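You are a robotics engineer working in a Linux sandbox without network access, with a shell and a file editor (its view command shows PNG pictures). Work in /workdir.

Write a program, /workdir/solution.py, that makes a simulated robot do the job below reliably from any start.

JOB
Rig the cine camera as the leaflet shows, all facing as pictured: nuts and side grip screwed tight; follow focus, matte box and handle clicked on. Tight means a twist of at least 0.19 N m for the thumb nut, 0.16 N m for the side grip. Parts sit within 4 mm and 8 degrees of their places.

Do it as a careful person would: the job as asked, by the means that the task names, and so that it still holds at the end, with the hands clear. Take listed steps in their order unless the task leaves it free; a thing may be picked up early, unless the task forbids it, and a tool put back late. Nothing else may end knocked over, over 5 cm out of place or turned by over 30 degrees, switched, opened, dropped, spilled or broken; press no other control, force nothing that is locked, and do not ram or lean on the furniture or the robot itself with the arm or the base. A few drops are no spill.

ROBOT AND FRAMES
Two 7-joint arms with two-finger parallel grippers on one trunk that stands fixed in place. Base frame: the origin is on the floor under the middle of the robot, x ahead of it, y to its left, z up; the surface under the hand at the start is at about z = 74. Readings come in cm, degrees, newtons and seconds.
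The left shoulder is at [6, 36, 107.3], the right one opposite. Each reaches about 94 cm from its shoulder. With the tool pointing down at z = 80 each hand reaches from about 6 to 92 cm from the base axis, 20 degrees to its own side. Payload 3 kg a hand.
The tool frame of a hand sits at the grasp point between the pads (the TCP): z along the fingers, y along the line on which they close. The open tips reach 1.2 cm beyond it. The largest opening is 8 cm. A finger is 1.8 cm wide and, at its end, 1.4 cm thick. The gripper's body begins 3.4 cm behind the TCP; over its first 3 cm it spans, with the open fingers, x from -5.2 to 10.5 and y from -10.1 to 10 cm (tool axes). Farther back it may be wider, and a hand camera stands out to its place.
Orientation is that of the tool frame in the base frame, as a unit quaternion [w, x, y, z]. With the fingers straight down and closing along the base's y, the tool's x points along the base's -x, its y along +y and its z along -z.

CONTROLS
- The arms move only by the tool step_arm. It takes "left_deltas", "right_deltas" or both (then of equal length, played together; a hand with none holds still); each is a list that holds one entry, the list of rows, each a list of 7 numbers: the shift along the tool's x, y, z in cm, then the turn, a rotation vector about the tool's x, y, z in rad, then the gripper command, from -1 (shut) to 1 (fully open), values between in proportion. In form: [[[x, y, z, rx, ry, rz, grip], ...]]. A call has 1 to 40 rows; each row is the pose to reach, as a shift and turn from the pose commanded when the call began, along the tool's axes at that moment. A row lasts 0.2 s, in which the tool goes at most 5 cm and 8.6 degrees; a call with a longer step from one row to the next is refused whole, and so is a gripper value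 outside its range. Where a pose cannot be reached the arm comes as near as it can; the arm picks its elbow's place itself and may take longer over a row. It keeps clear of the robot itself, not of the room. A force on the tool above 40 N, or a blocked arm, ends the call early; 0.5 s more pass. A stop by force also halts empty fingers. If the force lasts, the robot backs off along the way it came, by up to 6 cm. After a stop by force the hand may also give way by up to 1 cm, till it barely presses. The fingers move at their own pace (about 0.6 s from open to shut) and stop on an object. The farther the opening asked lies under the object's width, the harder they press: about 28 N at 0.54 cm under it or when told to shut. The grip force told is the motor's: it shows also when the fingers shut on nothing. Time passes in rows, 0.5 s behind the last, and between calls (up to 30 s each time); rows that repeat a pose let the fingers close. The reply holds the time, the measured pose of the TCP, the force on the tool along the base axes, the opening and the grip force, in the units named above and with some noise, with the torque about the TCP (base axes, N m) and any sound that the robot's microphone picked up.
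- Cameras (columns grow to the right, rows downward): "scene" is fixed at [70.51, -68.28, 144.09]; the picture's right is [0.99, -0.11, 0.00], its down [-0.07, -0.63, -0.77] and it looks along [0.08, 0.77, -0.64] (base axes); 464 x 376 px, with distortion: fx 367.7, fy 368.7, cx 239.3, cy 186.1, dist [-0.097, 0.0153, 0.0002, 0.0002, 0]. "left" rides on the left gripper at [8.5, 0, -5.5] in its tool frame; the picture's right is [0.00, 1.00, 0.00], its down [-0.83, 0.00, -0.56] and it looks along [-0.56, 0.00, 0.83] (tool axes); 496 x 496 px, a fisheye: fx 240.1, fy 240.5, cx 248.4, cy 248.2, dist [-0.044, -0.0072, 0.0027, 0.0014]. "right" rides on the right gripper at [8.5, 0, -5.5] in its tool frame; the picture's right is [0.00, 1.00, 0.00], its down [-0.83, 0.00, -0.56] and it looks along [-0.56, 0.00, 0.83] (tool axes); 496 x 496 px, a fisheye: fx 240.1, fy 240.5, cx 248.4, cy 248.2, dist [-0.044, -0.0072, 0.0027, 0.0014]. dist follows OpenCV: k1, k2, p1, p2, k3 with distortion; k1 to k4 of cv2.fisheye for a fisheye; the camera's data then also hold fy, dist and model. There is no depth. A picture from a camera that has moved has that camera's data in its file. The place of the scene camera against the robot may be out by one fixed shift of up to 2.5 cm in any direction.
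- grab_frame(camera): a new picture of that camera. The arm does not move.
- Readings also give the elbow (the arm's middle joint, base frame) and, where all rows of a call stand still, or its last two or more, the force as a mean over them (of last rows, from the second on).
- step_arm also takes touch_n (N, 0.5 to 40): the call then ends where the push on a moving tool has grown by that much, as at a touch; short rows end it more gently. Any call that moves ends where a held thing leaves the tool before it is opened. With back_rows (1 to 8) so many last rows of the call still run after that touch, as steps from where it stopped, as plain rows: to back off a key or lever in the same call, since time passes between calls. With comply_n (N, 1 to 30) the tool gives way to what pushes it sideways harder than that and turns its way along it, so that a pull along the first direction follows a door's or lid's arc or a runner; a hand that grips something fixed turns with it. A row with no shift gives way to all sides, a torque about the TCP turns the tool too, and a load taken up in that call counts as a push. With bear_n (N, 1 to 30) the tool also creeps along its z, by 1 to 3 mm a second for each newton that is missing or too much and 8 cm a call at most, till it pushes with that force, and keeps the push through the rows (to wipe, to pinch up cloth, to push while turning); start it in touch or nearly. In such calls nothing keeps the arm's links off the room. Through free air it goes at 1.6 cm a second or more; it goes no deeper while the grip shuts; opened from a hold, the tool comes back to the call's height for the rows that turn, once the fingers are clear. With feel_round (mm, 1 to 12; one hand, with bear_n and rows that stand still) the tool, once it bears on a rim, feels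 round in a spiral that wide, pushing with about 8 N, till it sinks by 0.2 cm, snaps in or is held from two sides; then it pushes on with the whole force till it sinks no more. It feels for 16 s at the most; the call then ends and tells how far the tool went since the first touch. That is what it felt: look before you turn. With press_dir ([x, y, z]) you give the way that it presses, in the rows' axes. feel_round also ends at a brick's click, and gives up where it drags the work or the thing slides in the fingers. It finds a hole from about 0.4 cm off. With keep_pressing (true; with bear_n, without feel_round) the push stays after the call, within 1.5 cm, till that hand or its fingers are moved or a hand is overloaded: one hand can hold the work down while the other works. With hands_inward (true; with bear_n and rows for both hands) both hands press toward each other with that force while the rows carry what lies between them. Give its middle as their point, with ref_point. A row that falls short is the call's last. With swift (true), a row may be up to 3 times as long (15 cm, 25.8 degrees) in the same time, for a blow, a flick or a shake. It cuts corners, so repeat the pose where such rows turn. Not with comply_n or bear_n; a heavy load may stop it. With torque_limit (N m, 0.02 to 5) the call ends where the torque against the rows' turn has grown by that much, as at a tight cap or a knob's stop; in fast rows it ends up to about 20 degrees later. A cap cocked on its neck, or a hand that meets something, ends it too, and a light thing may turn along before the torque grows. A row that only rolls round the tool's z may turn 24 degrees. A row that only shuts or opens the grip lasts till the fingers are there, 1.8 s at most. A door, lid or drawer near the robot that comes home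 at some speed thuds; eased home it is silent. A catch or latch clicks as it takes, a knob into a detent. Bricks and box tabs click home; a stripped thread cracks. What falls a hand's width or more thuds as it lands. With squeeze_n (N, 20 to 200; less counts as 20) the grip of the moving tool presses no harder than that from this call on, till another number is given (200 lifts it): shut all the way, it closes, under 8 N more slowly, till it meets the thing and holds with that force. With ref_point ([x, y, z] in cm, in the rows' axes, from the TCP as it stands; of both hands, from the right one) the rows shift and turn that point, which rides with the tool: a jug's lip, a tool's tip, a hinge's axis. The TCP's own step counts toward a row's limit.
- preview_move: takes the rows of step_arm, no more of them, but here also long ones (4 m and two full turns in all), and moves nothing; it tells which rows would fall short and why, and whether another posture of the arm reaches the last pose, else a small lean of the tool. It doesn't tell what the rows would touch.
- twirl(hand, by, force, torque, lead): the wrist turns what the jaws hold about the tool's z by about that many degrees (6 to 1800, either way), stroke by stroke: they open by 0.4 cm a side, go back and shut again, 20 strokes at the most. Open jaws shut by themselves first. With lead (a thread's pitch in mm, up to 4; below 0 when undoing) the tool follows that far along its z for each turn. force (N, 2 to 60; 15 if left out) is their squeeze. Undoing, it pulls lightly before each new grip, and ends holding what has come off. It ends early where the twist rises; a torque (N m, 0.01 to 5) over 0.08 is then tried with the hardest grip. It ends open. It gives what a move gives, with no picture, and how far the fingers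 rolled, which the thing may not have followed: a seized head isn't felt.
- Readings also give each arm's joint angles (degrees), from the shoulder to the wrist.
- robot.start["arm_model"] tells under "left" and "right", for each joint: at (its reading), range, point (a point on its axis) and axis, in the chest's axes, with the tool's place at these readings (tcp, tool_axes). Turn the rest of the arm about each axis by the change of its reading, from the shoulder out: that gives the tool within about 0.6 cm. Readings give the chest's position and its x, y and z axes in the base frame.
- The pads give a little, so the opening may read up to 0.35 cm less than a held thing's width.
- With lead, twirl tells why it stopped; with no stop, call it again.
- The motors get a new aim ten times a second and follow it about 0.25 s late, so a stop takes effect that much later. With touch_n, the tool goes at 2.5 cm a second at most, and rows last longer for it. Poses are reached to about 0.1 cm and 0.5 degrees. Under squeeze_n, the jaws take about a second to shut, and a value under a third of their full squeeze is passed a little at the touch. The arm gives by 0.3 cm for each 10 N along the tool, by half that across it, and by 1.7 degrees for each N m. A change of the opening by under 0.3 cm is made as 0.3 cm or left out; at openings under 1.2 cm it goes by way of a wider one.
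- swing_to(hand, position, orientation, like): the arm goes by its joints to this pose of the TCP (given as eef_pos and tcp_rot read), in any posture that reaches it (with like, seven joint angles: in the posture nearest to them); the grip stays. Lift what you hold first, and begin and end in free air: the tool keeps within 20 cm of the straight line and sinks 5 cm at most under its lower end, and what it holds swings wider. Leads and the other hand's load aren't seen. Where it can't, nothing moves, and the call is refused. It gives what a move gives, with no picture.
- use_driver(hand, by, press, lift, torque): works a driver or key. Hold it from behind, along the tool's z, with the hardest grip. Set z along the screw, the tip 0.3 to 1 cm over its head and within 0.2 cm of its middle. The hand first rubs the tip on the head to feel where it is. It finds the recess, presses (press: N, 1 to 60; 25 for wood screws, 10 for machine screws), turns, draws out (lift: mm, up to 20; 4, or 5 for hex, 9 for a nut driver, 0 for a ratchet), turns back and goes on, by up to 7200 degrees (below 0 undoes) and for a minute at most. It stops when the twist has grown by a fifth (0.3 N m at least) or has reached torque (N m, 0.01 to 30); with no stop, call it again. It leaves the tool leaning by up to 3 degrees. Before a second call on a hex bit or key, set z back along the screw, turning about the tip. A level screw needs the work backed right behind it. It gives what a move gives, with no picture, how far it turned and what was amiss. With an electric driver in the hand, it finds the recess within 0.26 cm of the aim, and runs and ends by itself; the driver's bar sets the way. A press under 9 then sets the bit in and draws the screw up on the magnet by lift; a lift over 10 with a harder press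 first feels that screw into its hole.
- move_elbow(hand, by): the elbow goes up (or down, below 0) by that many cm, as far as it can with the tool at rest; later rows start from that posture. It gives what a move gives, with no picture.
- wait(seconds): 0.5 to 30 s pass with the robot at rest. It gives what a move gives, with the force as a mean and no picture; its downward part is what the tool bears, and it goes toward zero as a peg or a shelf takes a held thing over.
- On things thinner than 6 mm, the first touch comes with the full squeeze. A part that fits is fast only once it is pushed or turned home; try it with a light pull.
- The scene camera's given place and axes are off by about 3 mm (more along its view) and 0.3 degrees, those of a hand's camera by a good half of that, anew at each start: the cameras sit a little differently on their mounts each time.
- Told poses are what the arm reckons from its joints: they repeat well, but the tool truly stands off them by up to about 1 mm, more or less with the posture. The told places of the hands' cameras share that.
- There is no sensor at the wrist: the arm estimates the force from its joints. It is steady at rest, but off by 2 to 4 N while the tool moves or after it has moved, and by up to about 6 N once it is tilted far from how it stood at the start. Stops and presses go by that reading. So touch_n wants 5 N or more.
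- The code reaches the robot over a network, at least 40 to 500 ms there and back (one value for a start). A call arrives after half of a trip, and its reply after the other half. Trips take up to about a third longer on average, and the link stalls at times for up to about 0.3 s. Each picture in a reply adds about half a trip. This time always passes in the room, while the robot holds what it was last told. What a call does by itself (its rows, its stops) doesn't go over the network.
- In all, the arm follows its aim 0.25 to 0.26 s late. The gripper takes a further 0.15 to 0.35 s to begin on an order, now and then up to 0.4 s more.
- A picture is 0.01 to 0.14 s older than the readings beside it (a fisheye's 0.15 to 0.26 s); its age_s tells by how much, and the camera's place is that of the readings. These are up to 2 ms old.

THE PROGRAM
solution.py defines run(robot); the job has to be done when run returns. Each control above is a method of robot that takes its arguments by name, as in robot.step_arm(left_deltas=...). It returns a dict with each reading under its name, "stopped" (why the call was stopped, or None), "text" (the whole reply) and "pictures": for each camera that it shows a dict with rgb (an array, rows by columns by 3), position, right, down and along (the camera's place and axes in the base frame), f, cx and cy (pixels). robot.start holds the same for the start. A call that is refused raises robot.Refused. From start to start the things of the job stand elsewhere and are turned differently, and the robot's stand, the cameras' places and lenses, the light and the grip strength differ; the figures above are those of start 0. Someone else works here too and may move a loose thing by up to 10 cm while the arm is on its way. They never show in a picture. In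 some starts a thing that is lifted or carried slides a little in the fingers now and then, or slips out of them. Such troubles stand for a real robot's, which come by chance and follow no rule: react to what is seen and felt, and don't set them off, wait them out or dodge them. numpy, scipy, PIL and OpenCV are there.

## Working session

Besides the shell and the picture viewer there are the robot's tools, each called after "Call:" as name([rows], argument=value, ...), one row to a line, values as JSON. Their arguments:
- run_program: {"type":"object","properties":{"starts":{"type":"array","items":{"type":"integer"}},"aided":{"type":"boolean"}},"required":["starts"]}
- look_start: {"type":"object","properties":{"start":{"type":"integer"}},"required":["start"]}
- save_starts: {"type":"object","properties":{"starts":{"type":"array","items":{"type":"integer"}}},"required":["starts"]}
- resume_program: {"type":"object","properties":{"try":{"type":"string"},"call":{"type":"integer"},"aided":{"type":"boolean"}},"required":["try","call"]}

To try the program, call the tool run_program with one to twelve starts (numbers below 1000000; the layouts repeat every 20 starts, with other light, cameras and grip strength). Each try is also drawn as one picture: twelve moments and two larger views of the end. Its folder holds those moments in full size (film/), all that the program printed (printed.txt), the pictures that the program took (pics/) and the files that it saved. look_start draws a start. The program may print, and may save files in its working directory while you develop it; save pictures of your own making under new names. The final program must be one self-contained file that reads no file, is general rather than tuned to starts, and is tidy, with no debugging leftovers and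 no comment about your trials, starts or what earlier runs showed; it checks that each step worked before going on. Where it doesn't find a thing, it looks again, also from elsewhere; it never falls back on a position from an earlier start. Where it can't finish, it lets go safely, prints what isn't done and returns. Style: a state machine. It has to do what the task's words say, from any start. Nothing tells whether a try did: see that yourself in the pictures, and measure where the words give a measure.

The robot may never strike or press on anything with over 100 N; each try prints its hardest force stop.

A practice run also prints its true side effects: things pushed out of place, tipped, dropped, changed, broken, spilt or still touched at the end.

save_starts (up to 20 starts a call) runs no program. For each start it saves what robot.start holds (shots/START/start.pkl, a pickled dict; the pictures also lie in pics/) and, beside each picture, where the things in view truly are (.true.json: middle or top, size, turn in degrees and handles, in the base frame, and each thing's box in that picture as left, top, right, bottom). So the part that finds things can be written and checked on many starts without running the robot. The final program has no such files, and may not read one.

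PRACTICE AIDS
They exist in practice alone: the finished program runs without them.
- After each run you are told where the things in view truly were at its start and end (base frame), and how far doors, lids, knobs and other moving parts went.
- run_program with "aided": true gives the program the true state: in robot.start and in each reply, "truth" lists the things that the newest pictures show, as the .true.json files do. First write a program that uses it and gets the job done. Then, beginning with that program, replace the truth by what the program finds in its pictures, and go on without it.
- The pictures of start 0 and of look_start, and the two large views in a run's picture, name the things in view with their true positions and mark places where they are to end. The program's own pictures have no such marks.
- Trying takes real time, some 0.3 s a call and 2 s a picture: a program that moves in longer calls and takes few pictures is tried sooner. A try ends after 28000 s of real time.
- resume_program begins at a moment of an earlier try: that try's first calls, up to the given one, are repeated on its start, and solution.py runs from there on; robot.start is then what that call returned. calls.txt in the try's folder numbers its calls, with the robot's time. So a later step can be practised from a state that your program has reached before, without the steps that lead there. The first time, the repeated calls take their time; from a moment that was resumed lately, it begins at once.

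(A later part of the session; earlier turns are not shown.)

```bash
cd /workdir; mkdir -p dev; cat > dev/base.py <<'EOF'
import numpy as np, cv2, pickle
from scipy.spatial.transform import Rotation as Rot
def unit(v):
    v=np.asarray(v,float); return v/np.linalg.norm(v)
def q2R(q): return Rot.from_quat([q[1],q[2],q[3],q[0]]).as_matrix()
def R2q(R):
    x,y,z,w=Rot.from_matrix(R).as_quat(); return [float(w),float(x),float(y),float(z)]
def Rz(d): return Rot.from_euler('z',d,degrees=True).as_matrix()
def Ry(d): return Rot.from_euler('y',d,degrees=True).as_matrix()
def Rx(d): return Rot.from_euler('x',d,degrees=True).as_matrix()
DOWN=np.diag([-1.,1,-1])
def camR(p): return np.array([p['right'],p['down'],p['along']],float)
def project(p,X):
    X=np.asarray(X,float); c=(X-np.asarray(p['position']))@camR(p).T
    d=p['dist']
    if p['model']=='fisheye':
        r=np.hypot(c[...,0],c[...,1])+1e-12; t=np.arctan2(r,c[...,2]); t2=t*t
        s=t*(1+t2*(d[0]+t2*(d[1]+t2*(d[2]+t2*d[3]))))/r
        x,y=c[...,0]*s,c[...,1]*s
    else:
        a,b=c[...,0]/c[...,2],c[...,1]/c[...,2]; r2=a*a+b*b
        k=1+r2*(d[0]+r2*(d[1]+r2*d[4]))
        x=a*k+2*d[2]*a*b+d[3]*(r2+2*a*a); y=b*k+d[2]*(r2+2*b*b)+2*d[3]*a*b
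    return np.stack([p['f']*x+p['cx'],p['fy']*y+p['cy']],-1)
def rays(p,uv):
    uv=np.asarray(uv,float); x=(uv[...,0]-p['cx'])/p['f']; y=(uv[...,1]-p['cy'])/p['fy']; d=p['dist']
    if p['model']=='fisheye':
        rd=np.hypot(x,y)+1e-12; t=rd.copy()
        for _ in range(10):
            t2=t*t; t=rd/(1+t2*(d[0]+t2*(d[1]+t2*(d[2]+t2*d[3]))))
        c=np.stack([np.sin(t)*x/rd,np.sin(t)*y/rd,np.cos(t)],-1)
    else:
        a,b=x.copy(),y.copy()
        for _ in range(10):
            r2=a*a+b*b; k=1+r2*(d[0]+r2*(d[1]+r2*d[4])); a=x/k; b=y/k
        c=np.stack([a,b,np.ones_like(a)],-1); c/=np.linalg.norm(c,axis=-1,keepdims=True)
    return c@camR(p)
def onz(p,uv,z):
    r=rays(p,uv); o=np.asarray(p['position']); return o+r*((z-o[2])/r[...,2])[...,None]
def start(i): return pickle.load(open(f'/workdir/shots/{i}/start.pkl','rb'))
EOF
python3 -c "
import sys; sys.path.insert(0,'dev')
from base import *
p=start(0)['pictures']['scene']
print(onz(p,np.array([[917,590],[1118,965],[1340,912]])/3,74))
p=start(13)['pictures']['scene']
print(onz(p,[[694-464,123],[830-464,115]],74))
for z in (95,98,100,102): print(onz(p,[[688-464,29],[836-464,21]],z))
p=start(14)['pictures']['scene']
print(onz(p,[[1208-928,113],[1333-928,159]],74))
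for z in (95,98,100,102): print(onz(p,[[1238-928,19],[1382-928,66]],z))
"
```

```text
[[ 98.36620355   9.096311    74.        ]
 [102.82838081 -31.56962982  74.        ]
 [121.10231316 -29.83669052  74.        ]]
[[ 82.23826042  -4.12149224  74.        ]
 [ 79.42860035 -49.30140835  74.        ]]
[[101.89799213  -5.28674446  95.        ]
 [ 99.78663096 -50.38785765  95.        ]]
[[ 98.94121124  -5.04544845  98.        ]
 [ 96.90513931 -48.53829658  98.        ]]
[[ 96.97002398  -4.88458444 100.        ]
 [ 94.98414487 -47.30525587 100.        ]]
[[ 94.99883672  -4.72372044 102.        ]
 [ 93.06315044 -46.07221515 102.        ]]
[[ 74.95631057  -2.07521855  74.        ]
 [ 74.89719632 -44.98795338  74.        ]]
[[ 96.24905832  -1.61134562  95.        ]
 [ 97.29851738 -45.50452231  95.        ]]
[[ 93.39772599  -1.95822943  98.        ]
 [ 94.40995699 -44.29435834  98.        ]]
[[ 91.49683777  -2.18948529 100.        ]
 [ 92.48425006 -43.48758236 100.        ]]
[[ 89.59594955  -2.42074116 102.        ]
 [ 90.55854314 -42.68080638 102.        ]]
```

```bash
cd /workdir; cat > dev/arm.py <<'EOF'
class Arm:
    def __init__(s,robot,name,shared):
        s.r=robot; s.n=name; s.sh=shared; s.g=1.0
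    @property
    def last(s): return s.sh['last']
    @property
    def p(s): return np.array(s.last[s.n+'_eef_pos'],float)
    @property
    def R(s): return q2R(s.last[s.n+'_tcp_rot'])
    def call(s,fn,**kw):
        r=getattr(s.r,fn)(**kw)
        if s.n+'_eef_pos' in r: s.sh['last']=r
        return r
    def rows(s,rows,**kw):
        return s.call('step_arm',**{s.n+'_deltas':[[[float(v) for v in r] for r in rows]]},**kw)
    def path(s,p,R,step=4.0,ang=7.5):
        d=s.R.T@(np.asarray(p,float)-s.p); rv=Rot.from_matrix(s.R.T@R).as_rotvec()
        n=max(1,int(np.ceil(max(np.linalg.norm(d)/step,np.degrees(np.linalg.norm(rv))/ang))))
        return [[*(d*k/n),*(rv*k/n),s.g] for k in range(1,n+1)]
    def go(s,p,R=None,step=4.0,**kw):
        R=s.R if R is None else R
        for _ in range(4):
            rows=s.path(p,R,step); r=s.rows(rows[:40],**kw)
            if len(rows)<=40 or r['stopped']: break
        return r
    def grip(s,g,**kw):
        s.g=g; return s.rows([[0,0,0,0,0,0,g]]*2,**kw)
    def pic(s,cam=None):
        r=s.r.grab_frame(camera=cam or s.n); return r['pictures'][cam or s.n]
CAM=np.array([8.5,0,-5.5]); AX=unit([-0.56,0,0.83])
def lookpose(target,R,dist):
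    return np.asarray(target,float)-R@AX*dist-R@CAM
EOF
cat > dev/e1.py <<'EOF'
def run(robot):
    sh={'last':robot.start}; L=Arm(robot,'left',sh); A=Arm(robot,'right',sh)
    print([m for m in dir(robot) if not m.startswith('_')])
    r=L.go([50,45,112]); print(r['text']); print(r.keys())
    R=Ry(-23)@DOWN
    r=A.go(lookpose([83.5,-23,87],R,28),R); print(r['text']); A.pic()
    for v,tilt,dist in ((0.76,23,14.5),(0.47,23,14.5),(0.17,14,16)):
        R=Ry(-tilt)@DOWN
        for y in (-8,-18.2,-28.5,-38.7):
            t=np.array([75+17*v,y,74+26*v])
            r=A.go(lookpose(t,R,dist),R); print(r['stopped'],A.p); A.pic()
        A.go(A.p+[-3,0,3])
EOF
cat > mk.sh <<'EOF'
#!/bin/bash
cd /workdir; cat "$@" > solution.py; python3 -m py_compile solution.py
EOF
chmod +x mk.sh; ./mk.sh dev/base.py dev/arm.py dev/e1.py
```

```text
(no output)
```

Call:
run_program(starts=[14], aided=true)

```text
start 14: the program ran to its end; ended at 33 s after 30 calls; force stops 0; side effects: none; picture: runs/003_start14/film.png
truly, at the start (base frame, cm): rod base middle [55.6, -4.5, 80.5], turned 82.0 degrees; cine camera middle [65.5, 21.3, 77.9], turned -90.0 degrees; orange filter frame middle [50.0, 29.5, 79.6], turned -90.0 degrees; teal filter frame middle [50.0, 34.0, 79.6], turned -90.0 degrees; brick battery middle [54.0, 17.2, 78.0], turned -90.0 degrees; top plate middle [50.5, -46.3, 76.0], turned -73.0 degrees; cage post middle [56.5, -27.0, 78.0], turned -90.0 degrees; cage post middle [56.5, -32.0, 78.0], turned -90.0 degrees; camera microphone middle [62.0, -33.6, 76.4], turned -90.0 degrees; field monitor middle [64.5, -43.0, 78.0], turned -90.0 degrees; follow focus middle [50.9, 23.0, 77.0], turned -90.0 degrees; matte box middle [63.0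, 33.2, 79.7], turned 83.0 degrees; thumb nut middle [46.5, -27.0, 75.1], turned 90.0 degrees; thumb nut middle [46.5, -32.5, 75.1], turned 90.0 degrees; side grip middle [51.5, -29.5, 78.8], turned 90.0 degrees; top handle middle [67.5, -29.0, 77.4], turned -90.0 degrees
truly, at the end (base frame, cm): rod base middle [55.6, -4.5, 80.5], turned 82.0 degrees; cine camera middle [65.5, 21.3, 77.9], turned -90.0 degrees; orange filter frame middle [50.0, 29.5, 79.6], turned -90.0 degrees; teal filter frame middle [50.0, 34.0, 79.6], turned -90.0 degrees; brick battery middle [54.0, 17.2, 78.0], turned -90.0 degrees; top plate middle [50.5, -46.3, 76.0], turned -73.0 degrees; cage post middle [56.5, -27.0, 78.0], turned -90.0 degrees; cage post middle [56.5, -32.0, 78.0], turned -90.0 degrees; camera microphone middle [62.0, -33.6, 76.4], turned -90.0 degrees; field monitor middle [64.5, -43.0, 78.0], turned -90.0 degrees; follow focus middle [50.9, 23.0, 77.0], turned -90.0 degrees; matte box middle [63.0, 33.2, 79.7], turned 83.0 degrees; thumb nut middle [46.5, -27.0, 75.1], turned 90.0 degrees; thumb nut middle [46.5, -32.5, 75.1], turned 90.0 degrees; side grip middle [51.5, -29.5, 78.8], turned 90.0 degrees; top handle middle [67.5, -29.0, 77.4], turned -90.0 degrees
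['Refused', 'start']
t: 2.4
left_eef_pos: [49.98, 44.97, 112.02]
left_tcp_rot: [0.001, 0.0, 1.0, -0.001]
left_wrist_force: [-1.3, -0.3, -0.9]
left_ft_torque: [0.19, -0.14, 0.0]
left_grip_width: 8.0
left_gripper_force: 0.1
left_joint angles: [0.5, -19.5, -11.0, 131.8, -3.8, 67.4, -8.4]
left_elbow: [3.11, 37.6, 139.81]
right_eef_pos: [54.61, -42.32, 108.07]
right_tcp_rot: [0.0, 0.0, 1.0, 0.0]
right_wrist_force: [-1.2, -1.1, -1.5]
right_ft_torque: [0.11, -0.35, 0.24]
right_grip_width: 8.0
right_gripper_force: 0.1
right_joint angles: [-7.5, -10.2, 0.1, 128.7, 0.0, 61.5, -7.4]
right_elbow: [8.49, -36.32, 139.9]
left joints allow a turn about the tool's z of: [250.0, -130.0]
chest position: [0.0, -0.02, 107.3]
chest axes: [[1.0, 0.0001, -0.0001], [-0.0001, 1.0, 0.0002], [0.0001, -0.0002, 1.0]]
dict_keys(['stopped', 'text', 't', 'left_eef_pos', 'left_tcp_rot', 'left_wrist_force', 'left_ft_torque', 'left_grip_width', 'left_gripper_force', 'left_joint angles', 'left_elbow', 'right_eef_pos', 'right_tcp_rot', 'right_wrist_force', 'right_ft_torque', 'right_grip_width', 'right_gripper_force', 'right_joint angles', 'right_elbow', "left joints allow a turn about the tool's z of", 'chest position', 'chest axes', 'truth', 'pictures'])
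t: 4.6
left_eef_pos: [50.01, 44.97, 112.02]
left_tcp_rot: [0.0, -0.001, 1.0, 0.0]
left_wrist_force: [-1.6, 0.6, -0.7]
left_ft_torque: [0.0, -0.07, 0.01]
left_grip_width: 8.0
left_gripper_force: 0.1
left_joint angles: [0.5, -19.4, -10.9, 131.7, -3.9, 67.5, -8.2]
left_elbow: [3.11, 37.6, 139.81]
right_eef_pos: [69.94, -22.96, 100.57]
right_tcp_rot: [0.198, -0.001, 0.98, 0.001]
right_wrist_force: [-1.6, -0.4, -1.2]
right_ft_torque: [0.08, -0.32, 0.15]
right_grip_width: 8.0
right_gripper_force: 0.0
right_joint angles: [4.2, 13.5, 7.6, 118.7, -13.6, 26.1, 22.3]
right_elbow: [21.2, -33.82, 136.1]
right joints allow a turn about the tool's z of: [100.0, -260.0]
chest position: [0.0, 0.01, 107.3]
chest axes: [[1.0, 0.0002, -0.0001], [-0.0002, 1.0, 0.0], [0.0001, 0.0, 1.0]]
None [85.81 -8.16 99.93]
None [ 85.69 -18.03  99.82]
None [ 85.78 -28.45 100.01]
None [ 85.67 -38.76  99.84]
None [80.88 -8.07 92.36]
None [ 80.86 -18.14  92.43]
None [ 80.83 -28.42  92.3 ]
None [ 80.83 -38.74  92.39]
None [75.71 -7.98 85.75]
None [ 75.68 -18.29  85.82]
None [ 75.58 -28.43  85.84]
None [ 75.5  -38.75  85.83]
```

```bash
cd /workdir; ls runs/003_start14 runs/003_start14/pics runs/003_start14/film; cat runs/003_start14/calls.txt | head -20; cat > dev/tile.py <<'EOF'
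import sys,cv2,numpy as np
def tile(ims,cols,out,scale=1,labels=None):
    ims=[cv2.resize(i,None,fx=scale,fy=scale,interpolation=cv2.INTER_CUBIC if scale>1 else cv2.INTER_AREA) if scale!=1 else i.copy() for i in ims]
    h=max(i.shape[0] for i in ims); w=max(i.shape[1] for i in ims)
    rows=(len(ims)+cols-1)//cols; o=np.zeros((rows*h,cols*w,3),np.uint8)
    for k,i in enumerate(ims):
        if labels: cv2.putText(i,str(labels[k]),(3,14),0,0.5,(0,255,255),1)
        o[k//cols*h:k//cols*h+i.shape[0],k%cols*w:k%cols*w+i.shape[1]]=i
    cv2.imwrite(out,o)
if __name__=='__main__':
    out,cols,scale=sys.argv[1],int(sys.argv[2]),float(sys.argv[3])
    tile([cv2.imread(f) for f in sys.argv[4:]],cols,out,scale,[f.split('/')[-1][:-4] for f in sys.argv[4:]])
EOF
```

```text
runs/003_start14:
calls.txt
film
film.png
pics
printed.txt
solution.py

runs/003_start14/film:
00_0s.png
01_7s.png
02_7s.png
03_13s.png
04_13s.png
05_19s.png
06_19s.png
07_24s.png
08_24s.png
09_30s.png
10_30s.png
11_33s.png

runs/003_start14/pics:
000_left.json
000_left.png
000_right.json
000_right.png
000_scene.json
000_scene.png
003_right.json
003_right.png
006_right.json
006_right.png
008_right.json
008_right.png
010_right.json
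010_right.png
013_right.json
013_right.png
016_right.json
016_right.png
019_right.json
019_right.png
021_right.json
021_right.png
023_right.json
023_right.png
027_right.json
027_right.png
029_right.json
029_right.png
032_right.json
032_right.png
034_right.json
034_right.png
1 2.4 s step_arm
2 4.6 s step_arm
3 4.7 s grab_frame
4 7.3 s step_arm
5 7.5 s grab_frame
6 9.5 s step_arm
7 9.6 s grab_frame
8 10.9 s step_arm
9 11.0 s grab_frame
10 13.1 s step_arm
11 13.2 s grab_frame
12 15.1 s step_arm
13 17.5 s step_arm
14 17.6 s grab_frame
15 19.0 s step_arm
16 19.1 s grab_frame
17 21.3 s step_arm
18 21.4 s grab_frame
19 22.9 s step_arm
20 23.0 s grab_frame
```

View /workdir/runs/003_start14/film.png

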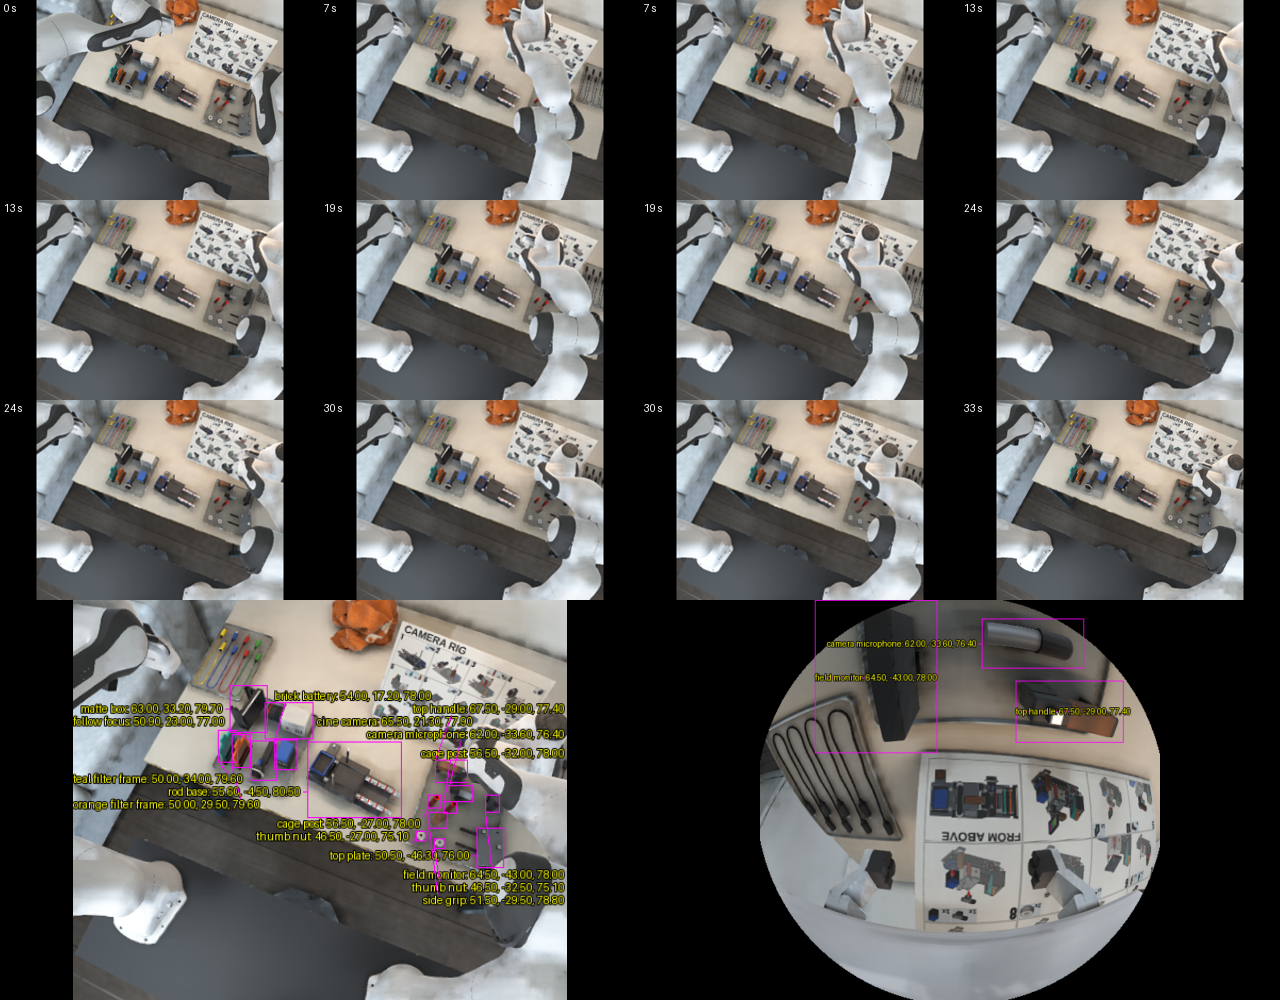

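```bash
cd /workdir; cat >> dev/base.py <<'EOF'
EOF
cat > dev/io_.py <<'EOF'
import json,glob,sys
sys.path.insert(0,'/workdir/dev')
from base import *
from tile import tile
def load(f):
    p=json.load(open(f[:-4]+'.json')); p['bgr']=cv2.imread(f); p['rgb']=p['bgr'][...,::-1].copy(); p['file']=f; return p
def pics(run,cam='*'):
    return [load(f) for f in sorted(glob.glob(f'/workdir/runs/{run}*/pics/*_{cam}.png')) if not f.split('/')[-1].startswith('000')]
def pin(p,look=None,up=None,f=500,w=500,h=500):
    """virtual pinhole view"""
    o=np.array(p['position'])
    z=unit(np.asarray(look)-o) if look is not None else np.array(p['along'])
    up=np.array(p['down']) if up is None else np.asarray(up,float)
    x=unit(np.cross(z,up)); y=np.cross(z,x)
    u,v=np.meshgrid((np.arange(w)-w/2)/f,(np.arange(h)-h/2)/f)
    X=o+z+u[...,None]*x+v[...,None]*y
    m=project(p,X).astype(np.float32)
    return cv2.remap(p['bgr'],m[...,0],m[...,1],cv2.INTER_LANCZOS4)
EOF
python3 -c "
import sys; sys.path.insert(0,'dev')
from io_ import *
P=pics('003')
cv2.imwrite('v/a.png',pin(P[0],f=750,w=1300,h=900))
ims=[pin(p,f=800,w=680,h=620) for p in P[1:]]
for k in range(3): tile(ims[4*k:4*k+4],2,f'v/l{k}.png')
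"
```

```text
(no output)
```

View /workdir/v/a.png

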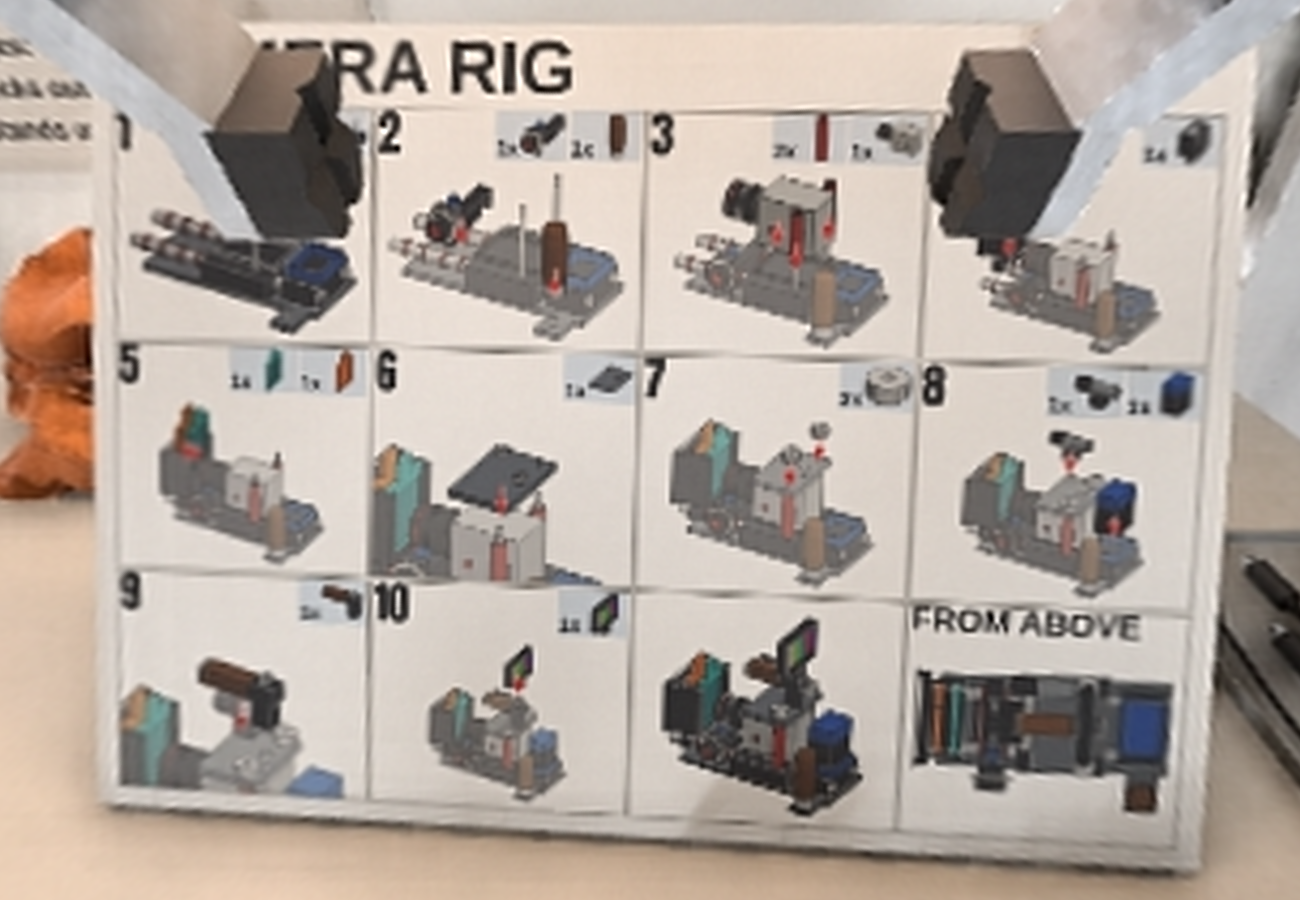

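View /workdir/v/l0.png

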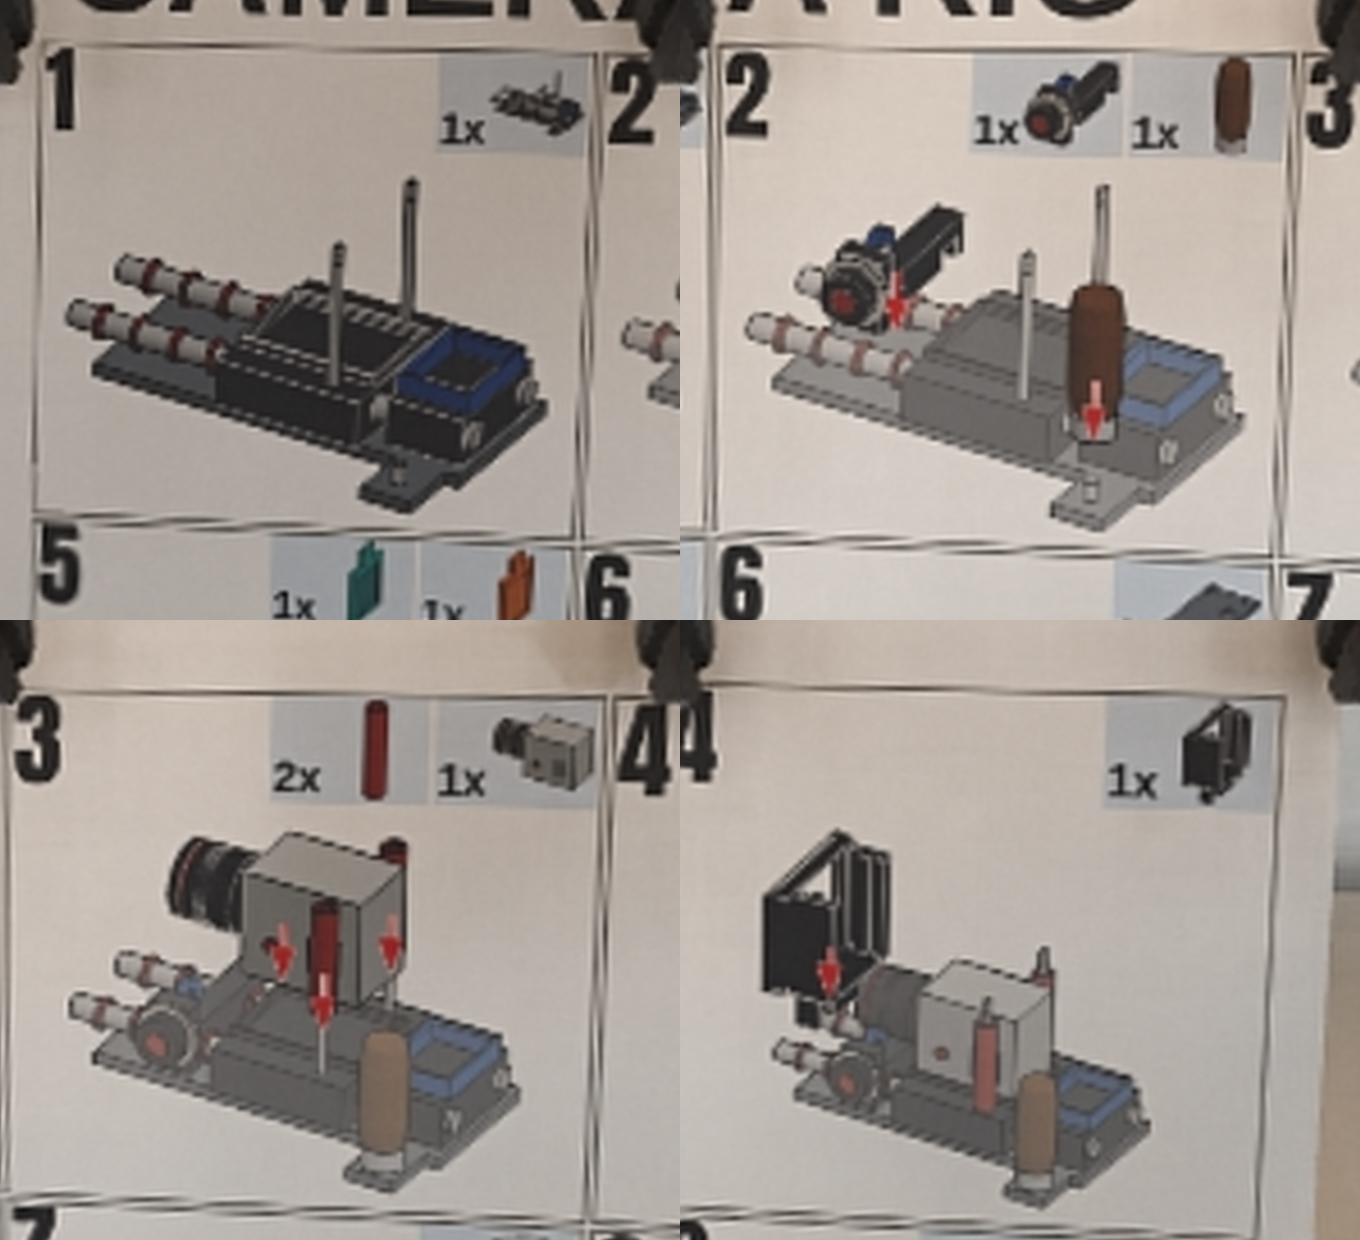

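View /workdir/v/l1.png

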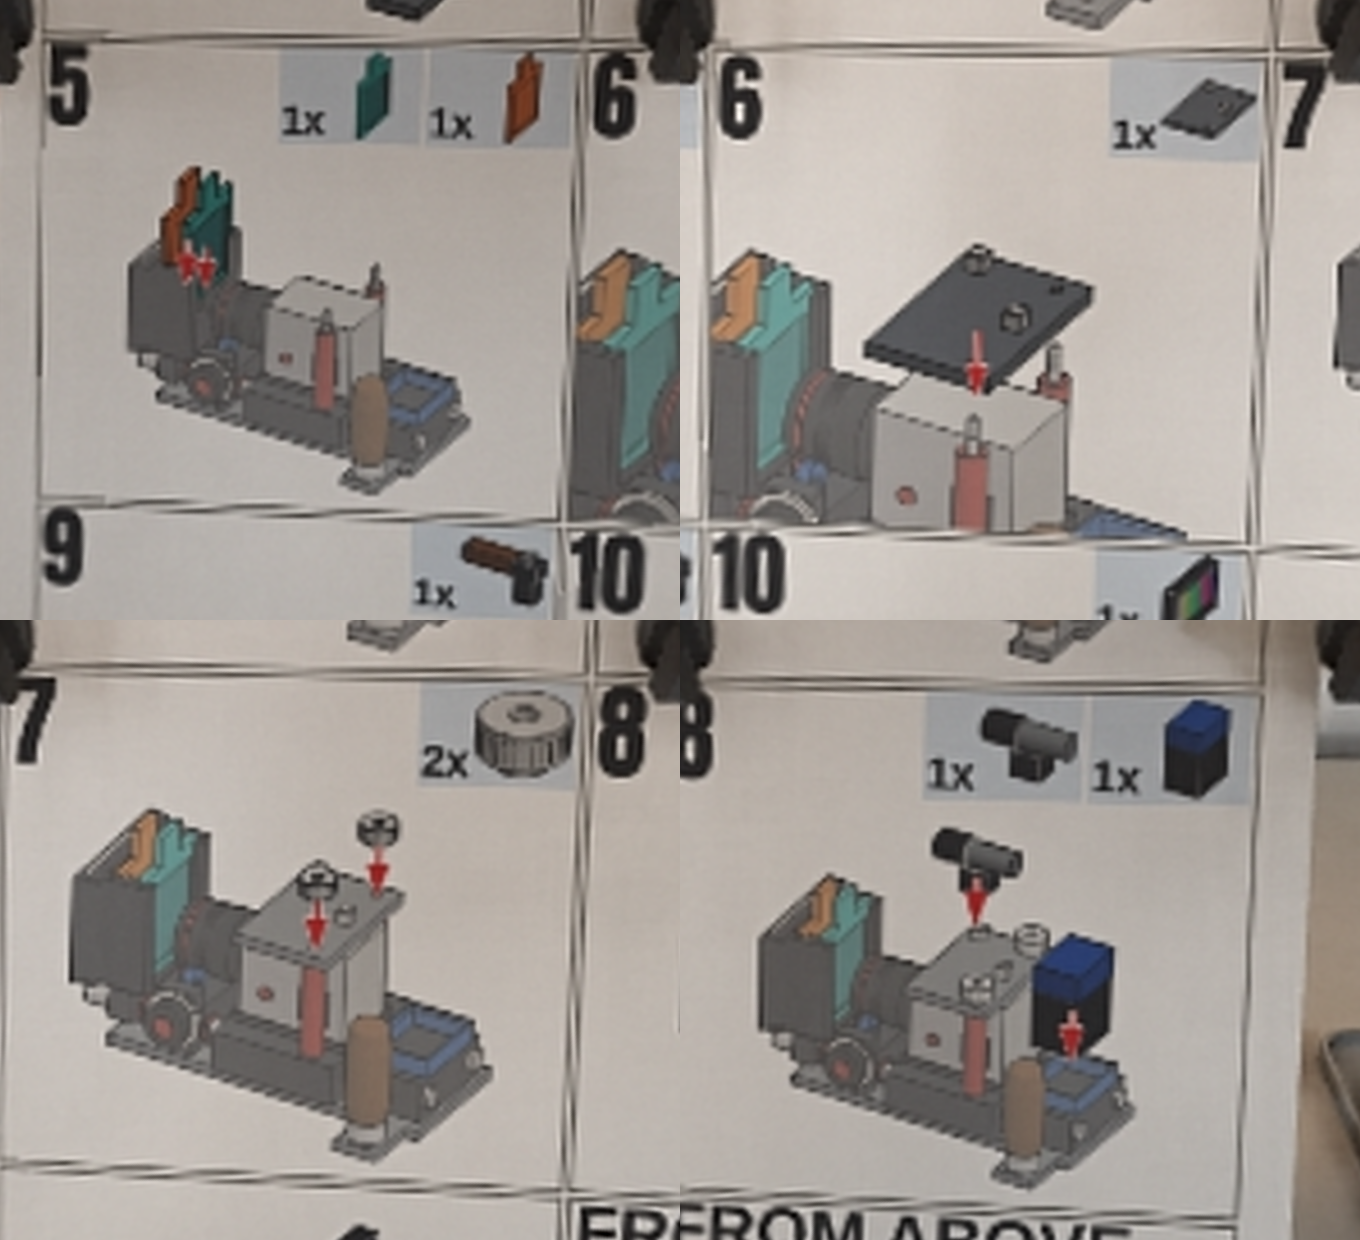

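View /workdir/v/l2.png

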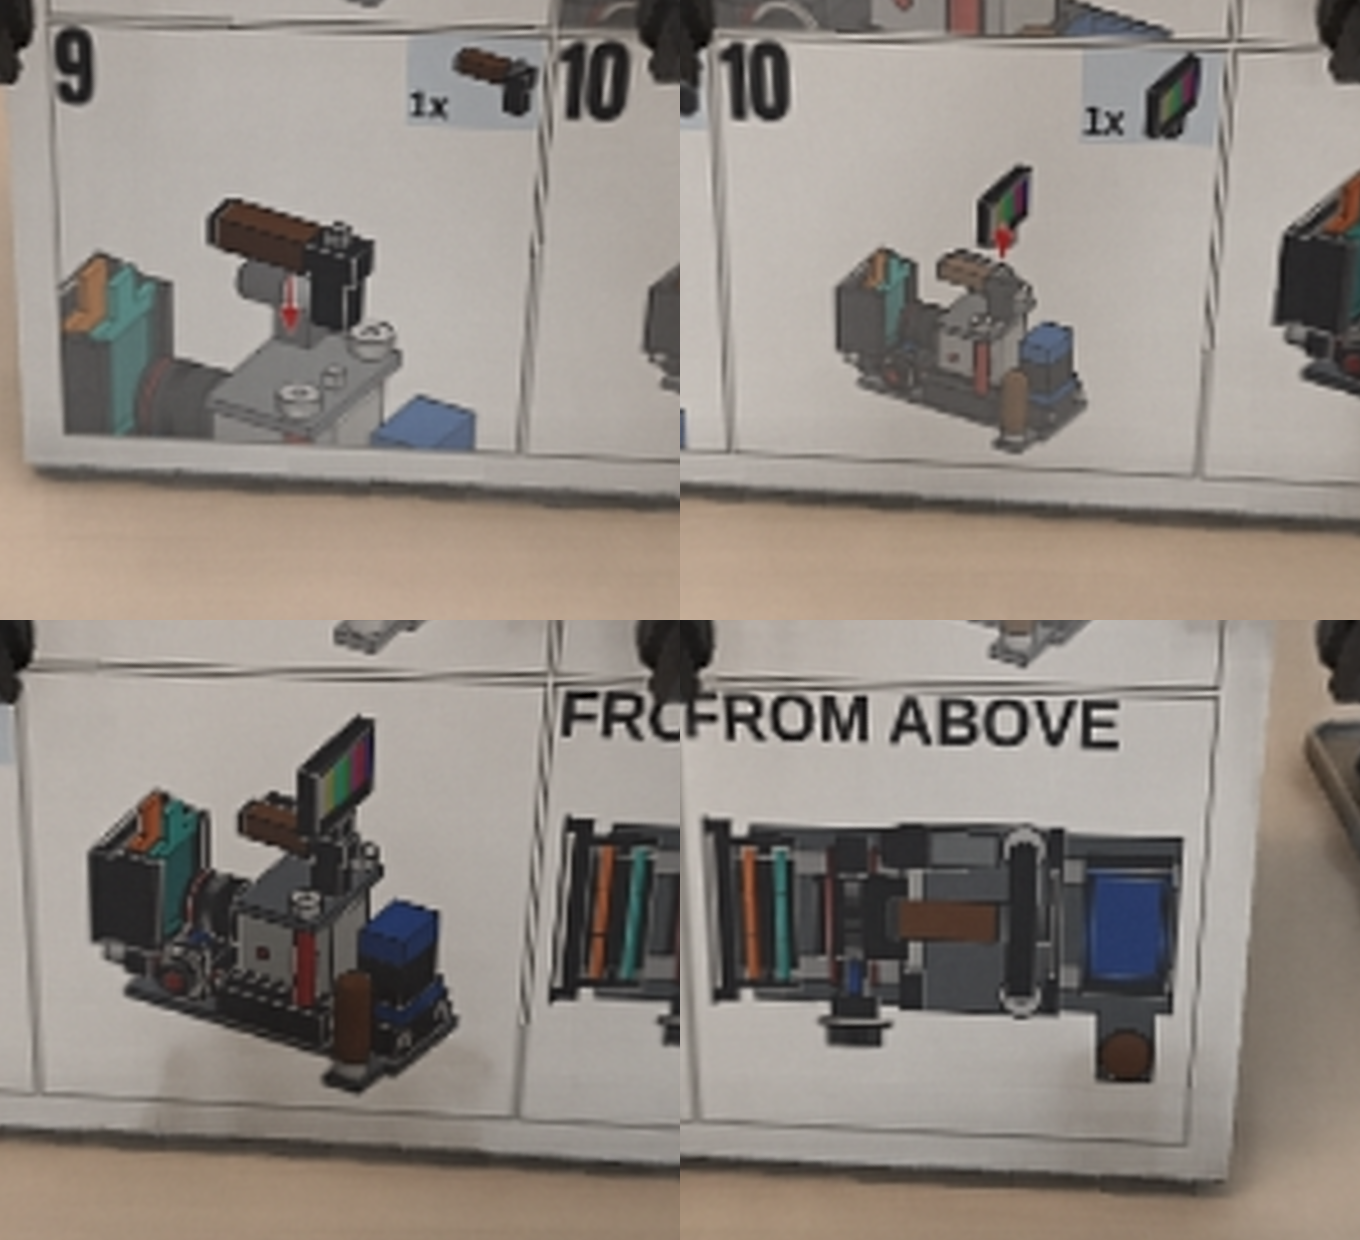

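```bash
cd /workdir
cat > dev/e2.py <<'EOF'
import time
def handpts():
    P=[]
    for y in (-5.5,-4,4,5.5):
        for x in (-1,1):
            for z in (1.2,-1,-3): P.append((x,y,z))
    for x in np.linspace(-5.2,10.5,9):
        for y in np.linspace(-10,10,11):
            if x>5 and abs(y)>2.5: continue
            for z in (-3.4,-7,-11,-16): P.append((x,y,z))
    return np.array(P)
HP=handpts()
def free(p,R,things,m=1.2):
    X=HP@R.T+p
    if X[:,2].min()<76: return False
    lf=(X[:,1]<0)&(X[:,1]>-47)&(X[:,2]<102)&(X[:,0]>73+(X[:,2]-74)*17/26)
    if lf.any(): return False
    for t in things:
        l=(X-t['centre'])@Rz(t['yaw'])
        if (np.abs(l)<np.array(t['size'])/2+m).all(1).any(): return False
    return True
def run(robot):
    sh={'last':robot.start}; L=Arm(robot,'left',sh); A=Arm(robot,'right',sh)
    T=robot.start['truth']; print(T[:2])
    def survey(H,jobs):
        yaw0=0
        for yaw in (0,-55,-110,55,110,165):
            H.go([H.p[0],H.p[1],104]); 
            for y in np.linspace(yaw0,yaw,3)[1:]: H.go(H.p,Rz(y)@DOWN)
            yaw0=yaw
            for tgt in jobs:
              for tilt in ((0,-34,35) if yaw==0 else (15,)):
                if tilt==35 and tgt[0]>60: tilt=20
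                R=Rz(yaw)@Ry(-tilt)@DOWN
                for d in np.arange(13,40,1.):
                    p=lookpose(tgt,R,d)
                    if all(free(p+[0,0,h],R,T) for h in (0,2,4,6,9)): break
                hi=np.array([p[0],p[1],max(p[2],96)])
                H.go(np.array([H.p[0],H.p[1],max(H.p[2],96)])); H.go(hi,R)
                if np.linalg.norm(H.p-hi)>1: print('short',tgt,yaw,tilt,H.p,hi); continue
                r=H.go(p,R); H.pic(); print(H.n,tgt,yaw,tilt,d,r['stopped'],np.round(H.p-p,1),time.time())
        H.go([H.p[0],H.p[1],104])
        for y in np.linspace(yaw0,0,3)[1:]: H.go(H.p,Rz(y)@DOWN)
    L.go([50,50,112])
    survey(A,[(55,-11,77),(55.5,3,78),(51,-29,77),(51,-45,76),(65,-32,77),(64.5,-42,78)])
    A.go([45,-45,110])
    survey(L,[(51,21,77),(50,32,79),(63,33,79),(65,21,78)])
EOF
./mk.sh dev/base.py dev/arm.py dev/e2.py
```

```text
(no output)
```

Call:
run_program(starts=[14], aided=true)

```text
start 14: the program ran to its end; ended at 436 s after 340 calls; force stops 0; side effects: none; picture: runs/004_start14/film.png
truly, at the start (base frame, cm): rod base middle [55.6, -4.5, 80.5], turned 82.0 degrees; cine camera middle [65.5, 21.3, 77.9], turned -90.0 degrees; orange filter frame middle [50.0, 29.5, 79.6], turned -90.0 degrees; teal filter frame middle [50.0, 34.0, 79.6], turned -90.0 degrees; brick battery middle [54.0, 17.2, 78.0], turned -90.0 degrees; top plate middle [50.5, -46.3, 76.0], turned -73.0 degrees; cage post middle [56.5, -27.0, 78.0], turned -90.0 degrees; cage post middle [56.5, -32.0, 78.0], turned -90.0 degrees; camera microphone middle [62.0, -33.6, 76.4], turned -90.0 degrees; field monitor middle [64.5, -43.0, 78.0], turned -90.0 degrees; follow focus middle [50.9, 23.0, 77.0], turned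 -90.0 degrees; matte box middle [63.0, 33.2, 79.7], turned 83.0 degrees; thumb nut middle [46.5, -27.0, 75.1], turned 90.0 degrees; thumb nut middle [46.5, -32.5, 75.1], turned 90.0 degrees; side grip middle [51.5, -29.5, 78.8], turned 90.0 degrees; top handle middle [67.5, -29.0, 77.4], turned -90.0 degrees
truly, at the end (base frame, cm): rod base middle [55.6, -4.5, 80.5], turned 82.0 degrees; cine camera middle [65.5, 21.3, 77.9], turned -90.0 degrees; orange filter frame middle [50.0, 29.5, 79.6], turned -90.0 degrees; teal filter frame middle [50.0, 34.0, 79.6], turned -90.0 degrees; brick battery middle [54.0, 17.2, 78.0], turned -90.0 degrees; top plate middle [50.5, -46.3, 76.0], turned -73.0 degrees; cage post middle [56.5, -27.0, 78.0], turned -90.0 degrees; cage post middle [56.5, -32.0, 78.0], turned -90.0 degrees; camera microphone middle [62.0, -33.6, 76.4], turned -90.0 degrees; field monitor middle [64.5, -43.0, 78.0], turned -90.0 degrees; follow focus middle [50.9, 23.0, 77.0], turned -90.0 degrees; matte box middle [63.0, 33.2, 79.7], turned 83.0 degrees; thumb nut middle [46.5, -27.0, 75.1], turned 90.0 degrees; thumb nut middle [46.5, -32.5, 75.1], turned 90.0 degrees; side grip middle [51.5, -29.5, 78.8], turned 90.0 degrees; top handle middle [67.5, -29.0, 77.4], turned -90.0 degrees
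0.1] 1798183065.0588086
right (65, -32, 77) 165 15 14.0 None [-0.   0.1 -0. ] 1798183069.713407
right (64.5, -42, 78) 165 15 13.0 None [-0.  -0.1  0. ] 1798183073.2588105
left (51, 21, 77) 0 0 16.0 None [-0.1 -0.1  0.1] 1798183084.2341614
left (51, 21, 77) 0 -34 19.0 None [0.1 0.  0. ] 1798183089.9223409
left (51, 21, 77) 0 35 15.0 None [0. 0. 0.] 1798183096.0367947
left (50, 32, 79) 0 0 13.0 None [-0.  -0.1 -0.1] 1798183099.776232
left (50, 32, 79) 0 -34 17.0 None [ 0. -0. -0.] 1798183103.92732
left (50, 32, 79) 0 35 18.0 None [ 0.  0. -0.] 1798183109.3878608
left (63, 33, 79) 0 0 17.0 None [ 0.1 -0.1 -0.1] 1798183113.7410564
left (63, 33, 79) 0 -34 19.0 None [ 0. -0. -0.] 1798183118.6385112
left (63, 33, 79) 0 20 19.0 None [-0.   0.1  0. ] 1798183124.8423529
left (65, 21, 78) 0 0 14.0 None [0.1 0.1 0. ] 1798183128.8702004
left (65, 21, 78) 0 -34 16.0 None [0.  0.1 0. ] 1798183133.4179542
left (65, 21, 78) 0 20 16.0 None [-0.  -0.1  0.1] 1798183138.3271494
left (51, 21, 77) -55 15 17.0 None [-0.  0. -0.] 1798183147.9600744
left (50, 32, 79) -55 15 17.0 None [ 0.  0. -0.] 1798183151.7357998
left (63, 33, 79) -55 15 18.0 None [-0.  -0.1  0. ] 1798183156.0976956
left (65, 21, 78) -55 15 17.0 None [-0. -0. -0.] 1798183160.2452676
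left (51, 21, 77) -110 15 18.0 None [-0. -0.  0.] 1798183169.1227376
left (50, 32, 79) -110 15 18.0 None [ 0.  -0.1  0. ] 1798183172.564925
left (63, 33, 79) -110 15 18.0 None [ 0.  -0.1  0.1] 1798183177.154926
left (65, 21, 78) -110 15 17.0 None [-0.  -0.1 -0. ] 1798183181.22948
left (51, 21, 77) 55 15 19.0 None [-0.1 -0.1  0. ] 1798183192.443541
left (50, 32, 79) 55 15 17.0 None [ 0.  -0.2 -0. ] 1798183196.8738604
left (63, 33, 79) 55 15 18.0 None [ 0.1  0.  -0. ] 1798183202.5792663
left (65, 21, 78) 55 15 20.0 None [0.  0.  0.1] 1798183206.9330208
short (51, 21, 77) 110 15 [ 61.61  16.78 103.9 ] [53.38443576 14.4488166  96.        ]
short (50, 32, 79) 110 15 [ 60.17  18.63 102.9 ] [51.35181488 28.28591914 96.        ]
short (63, 33, 79) 110 15 [ 60.47  19.65 102.4 ] [64.35181488 29.28591914 96.        ]
short (65, 21, 78) 110 15 [ 60.5   19.77 102.28] [65.31919401 20.12302168 96.        ]
short (51, 21, 77) 165 15 [ 60.4   20.17 103.99] [55.54684243 19.78167724 96.        ]
short (50, 32, 79) 165 15 [ 60.22  20.48 103.97] [53.81776609 30.97703266 96.        ]
short (63, 33, 79) 165 15 [ 60.26  20.69 103.85] [66.81776609 31.97703266 96.        ]
short (65, 21, 78) 165 15 [ 60.22  20.79 103.86] [65.90146075 20.75845432 96.        ]
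```

```bash
cd /workdir; head -c 900 runs/004_start14/printed.txt; grep -c . runs/004_start14/printed.txt; grep short runs/004_start14/printed.txt | head -3; cat > dev/views.py <<'EOF'
from io_ import *
def best(P,c,n,maxang=38,maxd=30):
    out=[]
    for k,p in enumerate(P):
        v=np.asarray(c)-p['position']; d=np.linalg.norm(v); a=np.degrees(np.arccos(v@p['along']/d))
        if a<maxang and d<maxd: out.append((d*(1+(a/40)**2),k,v/d))
    out.sort(key=lambda t:t[0]); sel=[]
    for s,k,v in out:
        if all(v@w<np.cos(np.radians(22)) for _,w in sel): sel.append((k,v))
    return [k for k,_ in sel[:n]]
def vcam(p,c,span,w=450,h=None):
    h=h or w
    o=np.array(p['position']); z=unit(np.asarray(c)-o); up=np.array([0,0,1.]) if abs(z[2])<0.97 else np.array(p['down'])
    x=unit(np.cross(z,up)); y=np.cross(z,x); f=w*np.linalg.norm(np.asarray(c)-o)/span
    u,v=np.meshgrid((np.arange(w)-w/2)/f,(np.arange(h)-h/2)/f)
    m=project(p,o+z+u[...,None]*x+v[...,None]*y).astype(np.float32)
    im=cv2.remap(p['bgr'],m[...,0],m[...,1],cv2.INTER_CUBIC)
    q=dict(position=o,right=x,down=y,along=z,f=f,fy=f,cx=w/2,cy=h/2,dist=[0]*5,model='radial')
    return im,q
def gam(im,g=0.65): return ((im/255.)**g*255).astype(np.uint8)
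def sheet(P,c,span,out,n=6,w=450,cols=3,g=0.65,ks=None,**kw):
    ks=ks or best(P,c,n,**kw); tile([gam(vcam(P[k],c,span,w)[0],g) for k in ks],cols,out,labels=ks); return ks
EOF
python3 -c "
import sys; sys.path.insert(0,'dev')
from views import *
P=pics('004'); print(len(P))
print(sheet(P,(55,-10,77),16,'v/a.png'))
print(sheet(P,(55.5,3,78),18,'v/b.png'))
"
```

```text
[{'name': 'rod base', 'centre': [55.6, -4.5, 80.5], 'size': [26.5, 14.5, 13.1], 'yaw': 82.0, 'tilt': 0, 'foot_top_z': [74.0, 87.1]}, {'name': 'cine camera', 'centre': [65.5, 21.3, 77.9], 'size': [13.4, 5.6, 7.0], 'yaw': -90.0, 'tilt': 0, 'foot_top_z': [74.4, 81.4]}]
right (55, -11, 77) 0 0 22.0 None [-0.   0.1 -0. ] 1798182864.873889
right (55, -11, 77) 0 -34 23.0 None [0.1 0.  0. ] 1798182869.9295132
right (55, -11, 77) 0 35 23.0 None [ 0.1 -0.1 -0. ] 1798182875.2538278
right (55.5, 3, 78) 0 0 21.0 None [-0.   0.   0.1] 1798182878.3642788
right (55.5, 3, 78) 0 -34 22.0 None [0.  0.  0.1] 1798182881.4741886
right (55.5, 3, 78) 0 35 22.0 None [ 0.  0. -0.] 1798182885.4464073
right (51, -29, 77) 0 0 17.0 None [ 0.  -0.1 -0. ] 1798182889.4603755
right (51, -29, 77) 0 -34 21.0 None [-0.   0.1  0.1] 1798182894.3033834
right (51, -29, 77) 0 35 13.0 None [ 0.1 -0.  -0. ] 1798182899.6190786
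righ81
short (55.5, 3, 78) -55 15 [49.77 -3.23 96.17] [51.50124089  8.71081985 96.        ]
short (55, -11, 77) -110 15 [ 62.25 -31.71 102.17] [58.15890141 -2.3209897  96.        ]
short (55.5, 3, 78) -110 15 [ 62.12 -30.91 102.06] [58.14259098 10.26045903 96.        ]
68
[0, 2, 1, 38, 26, 32]
[3, 5, 4, 27, 33, 39]
```

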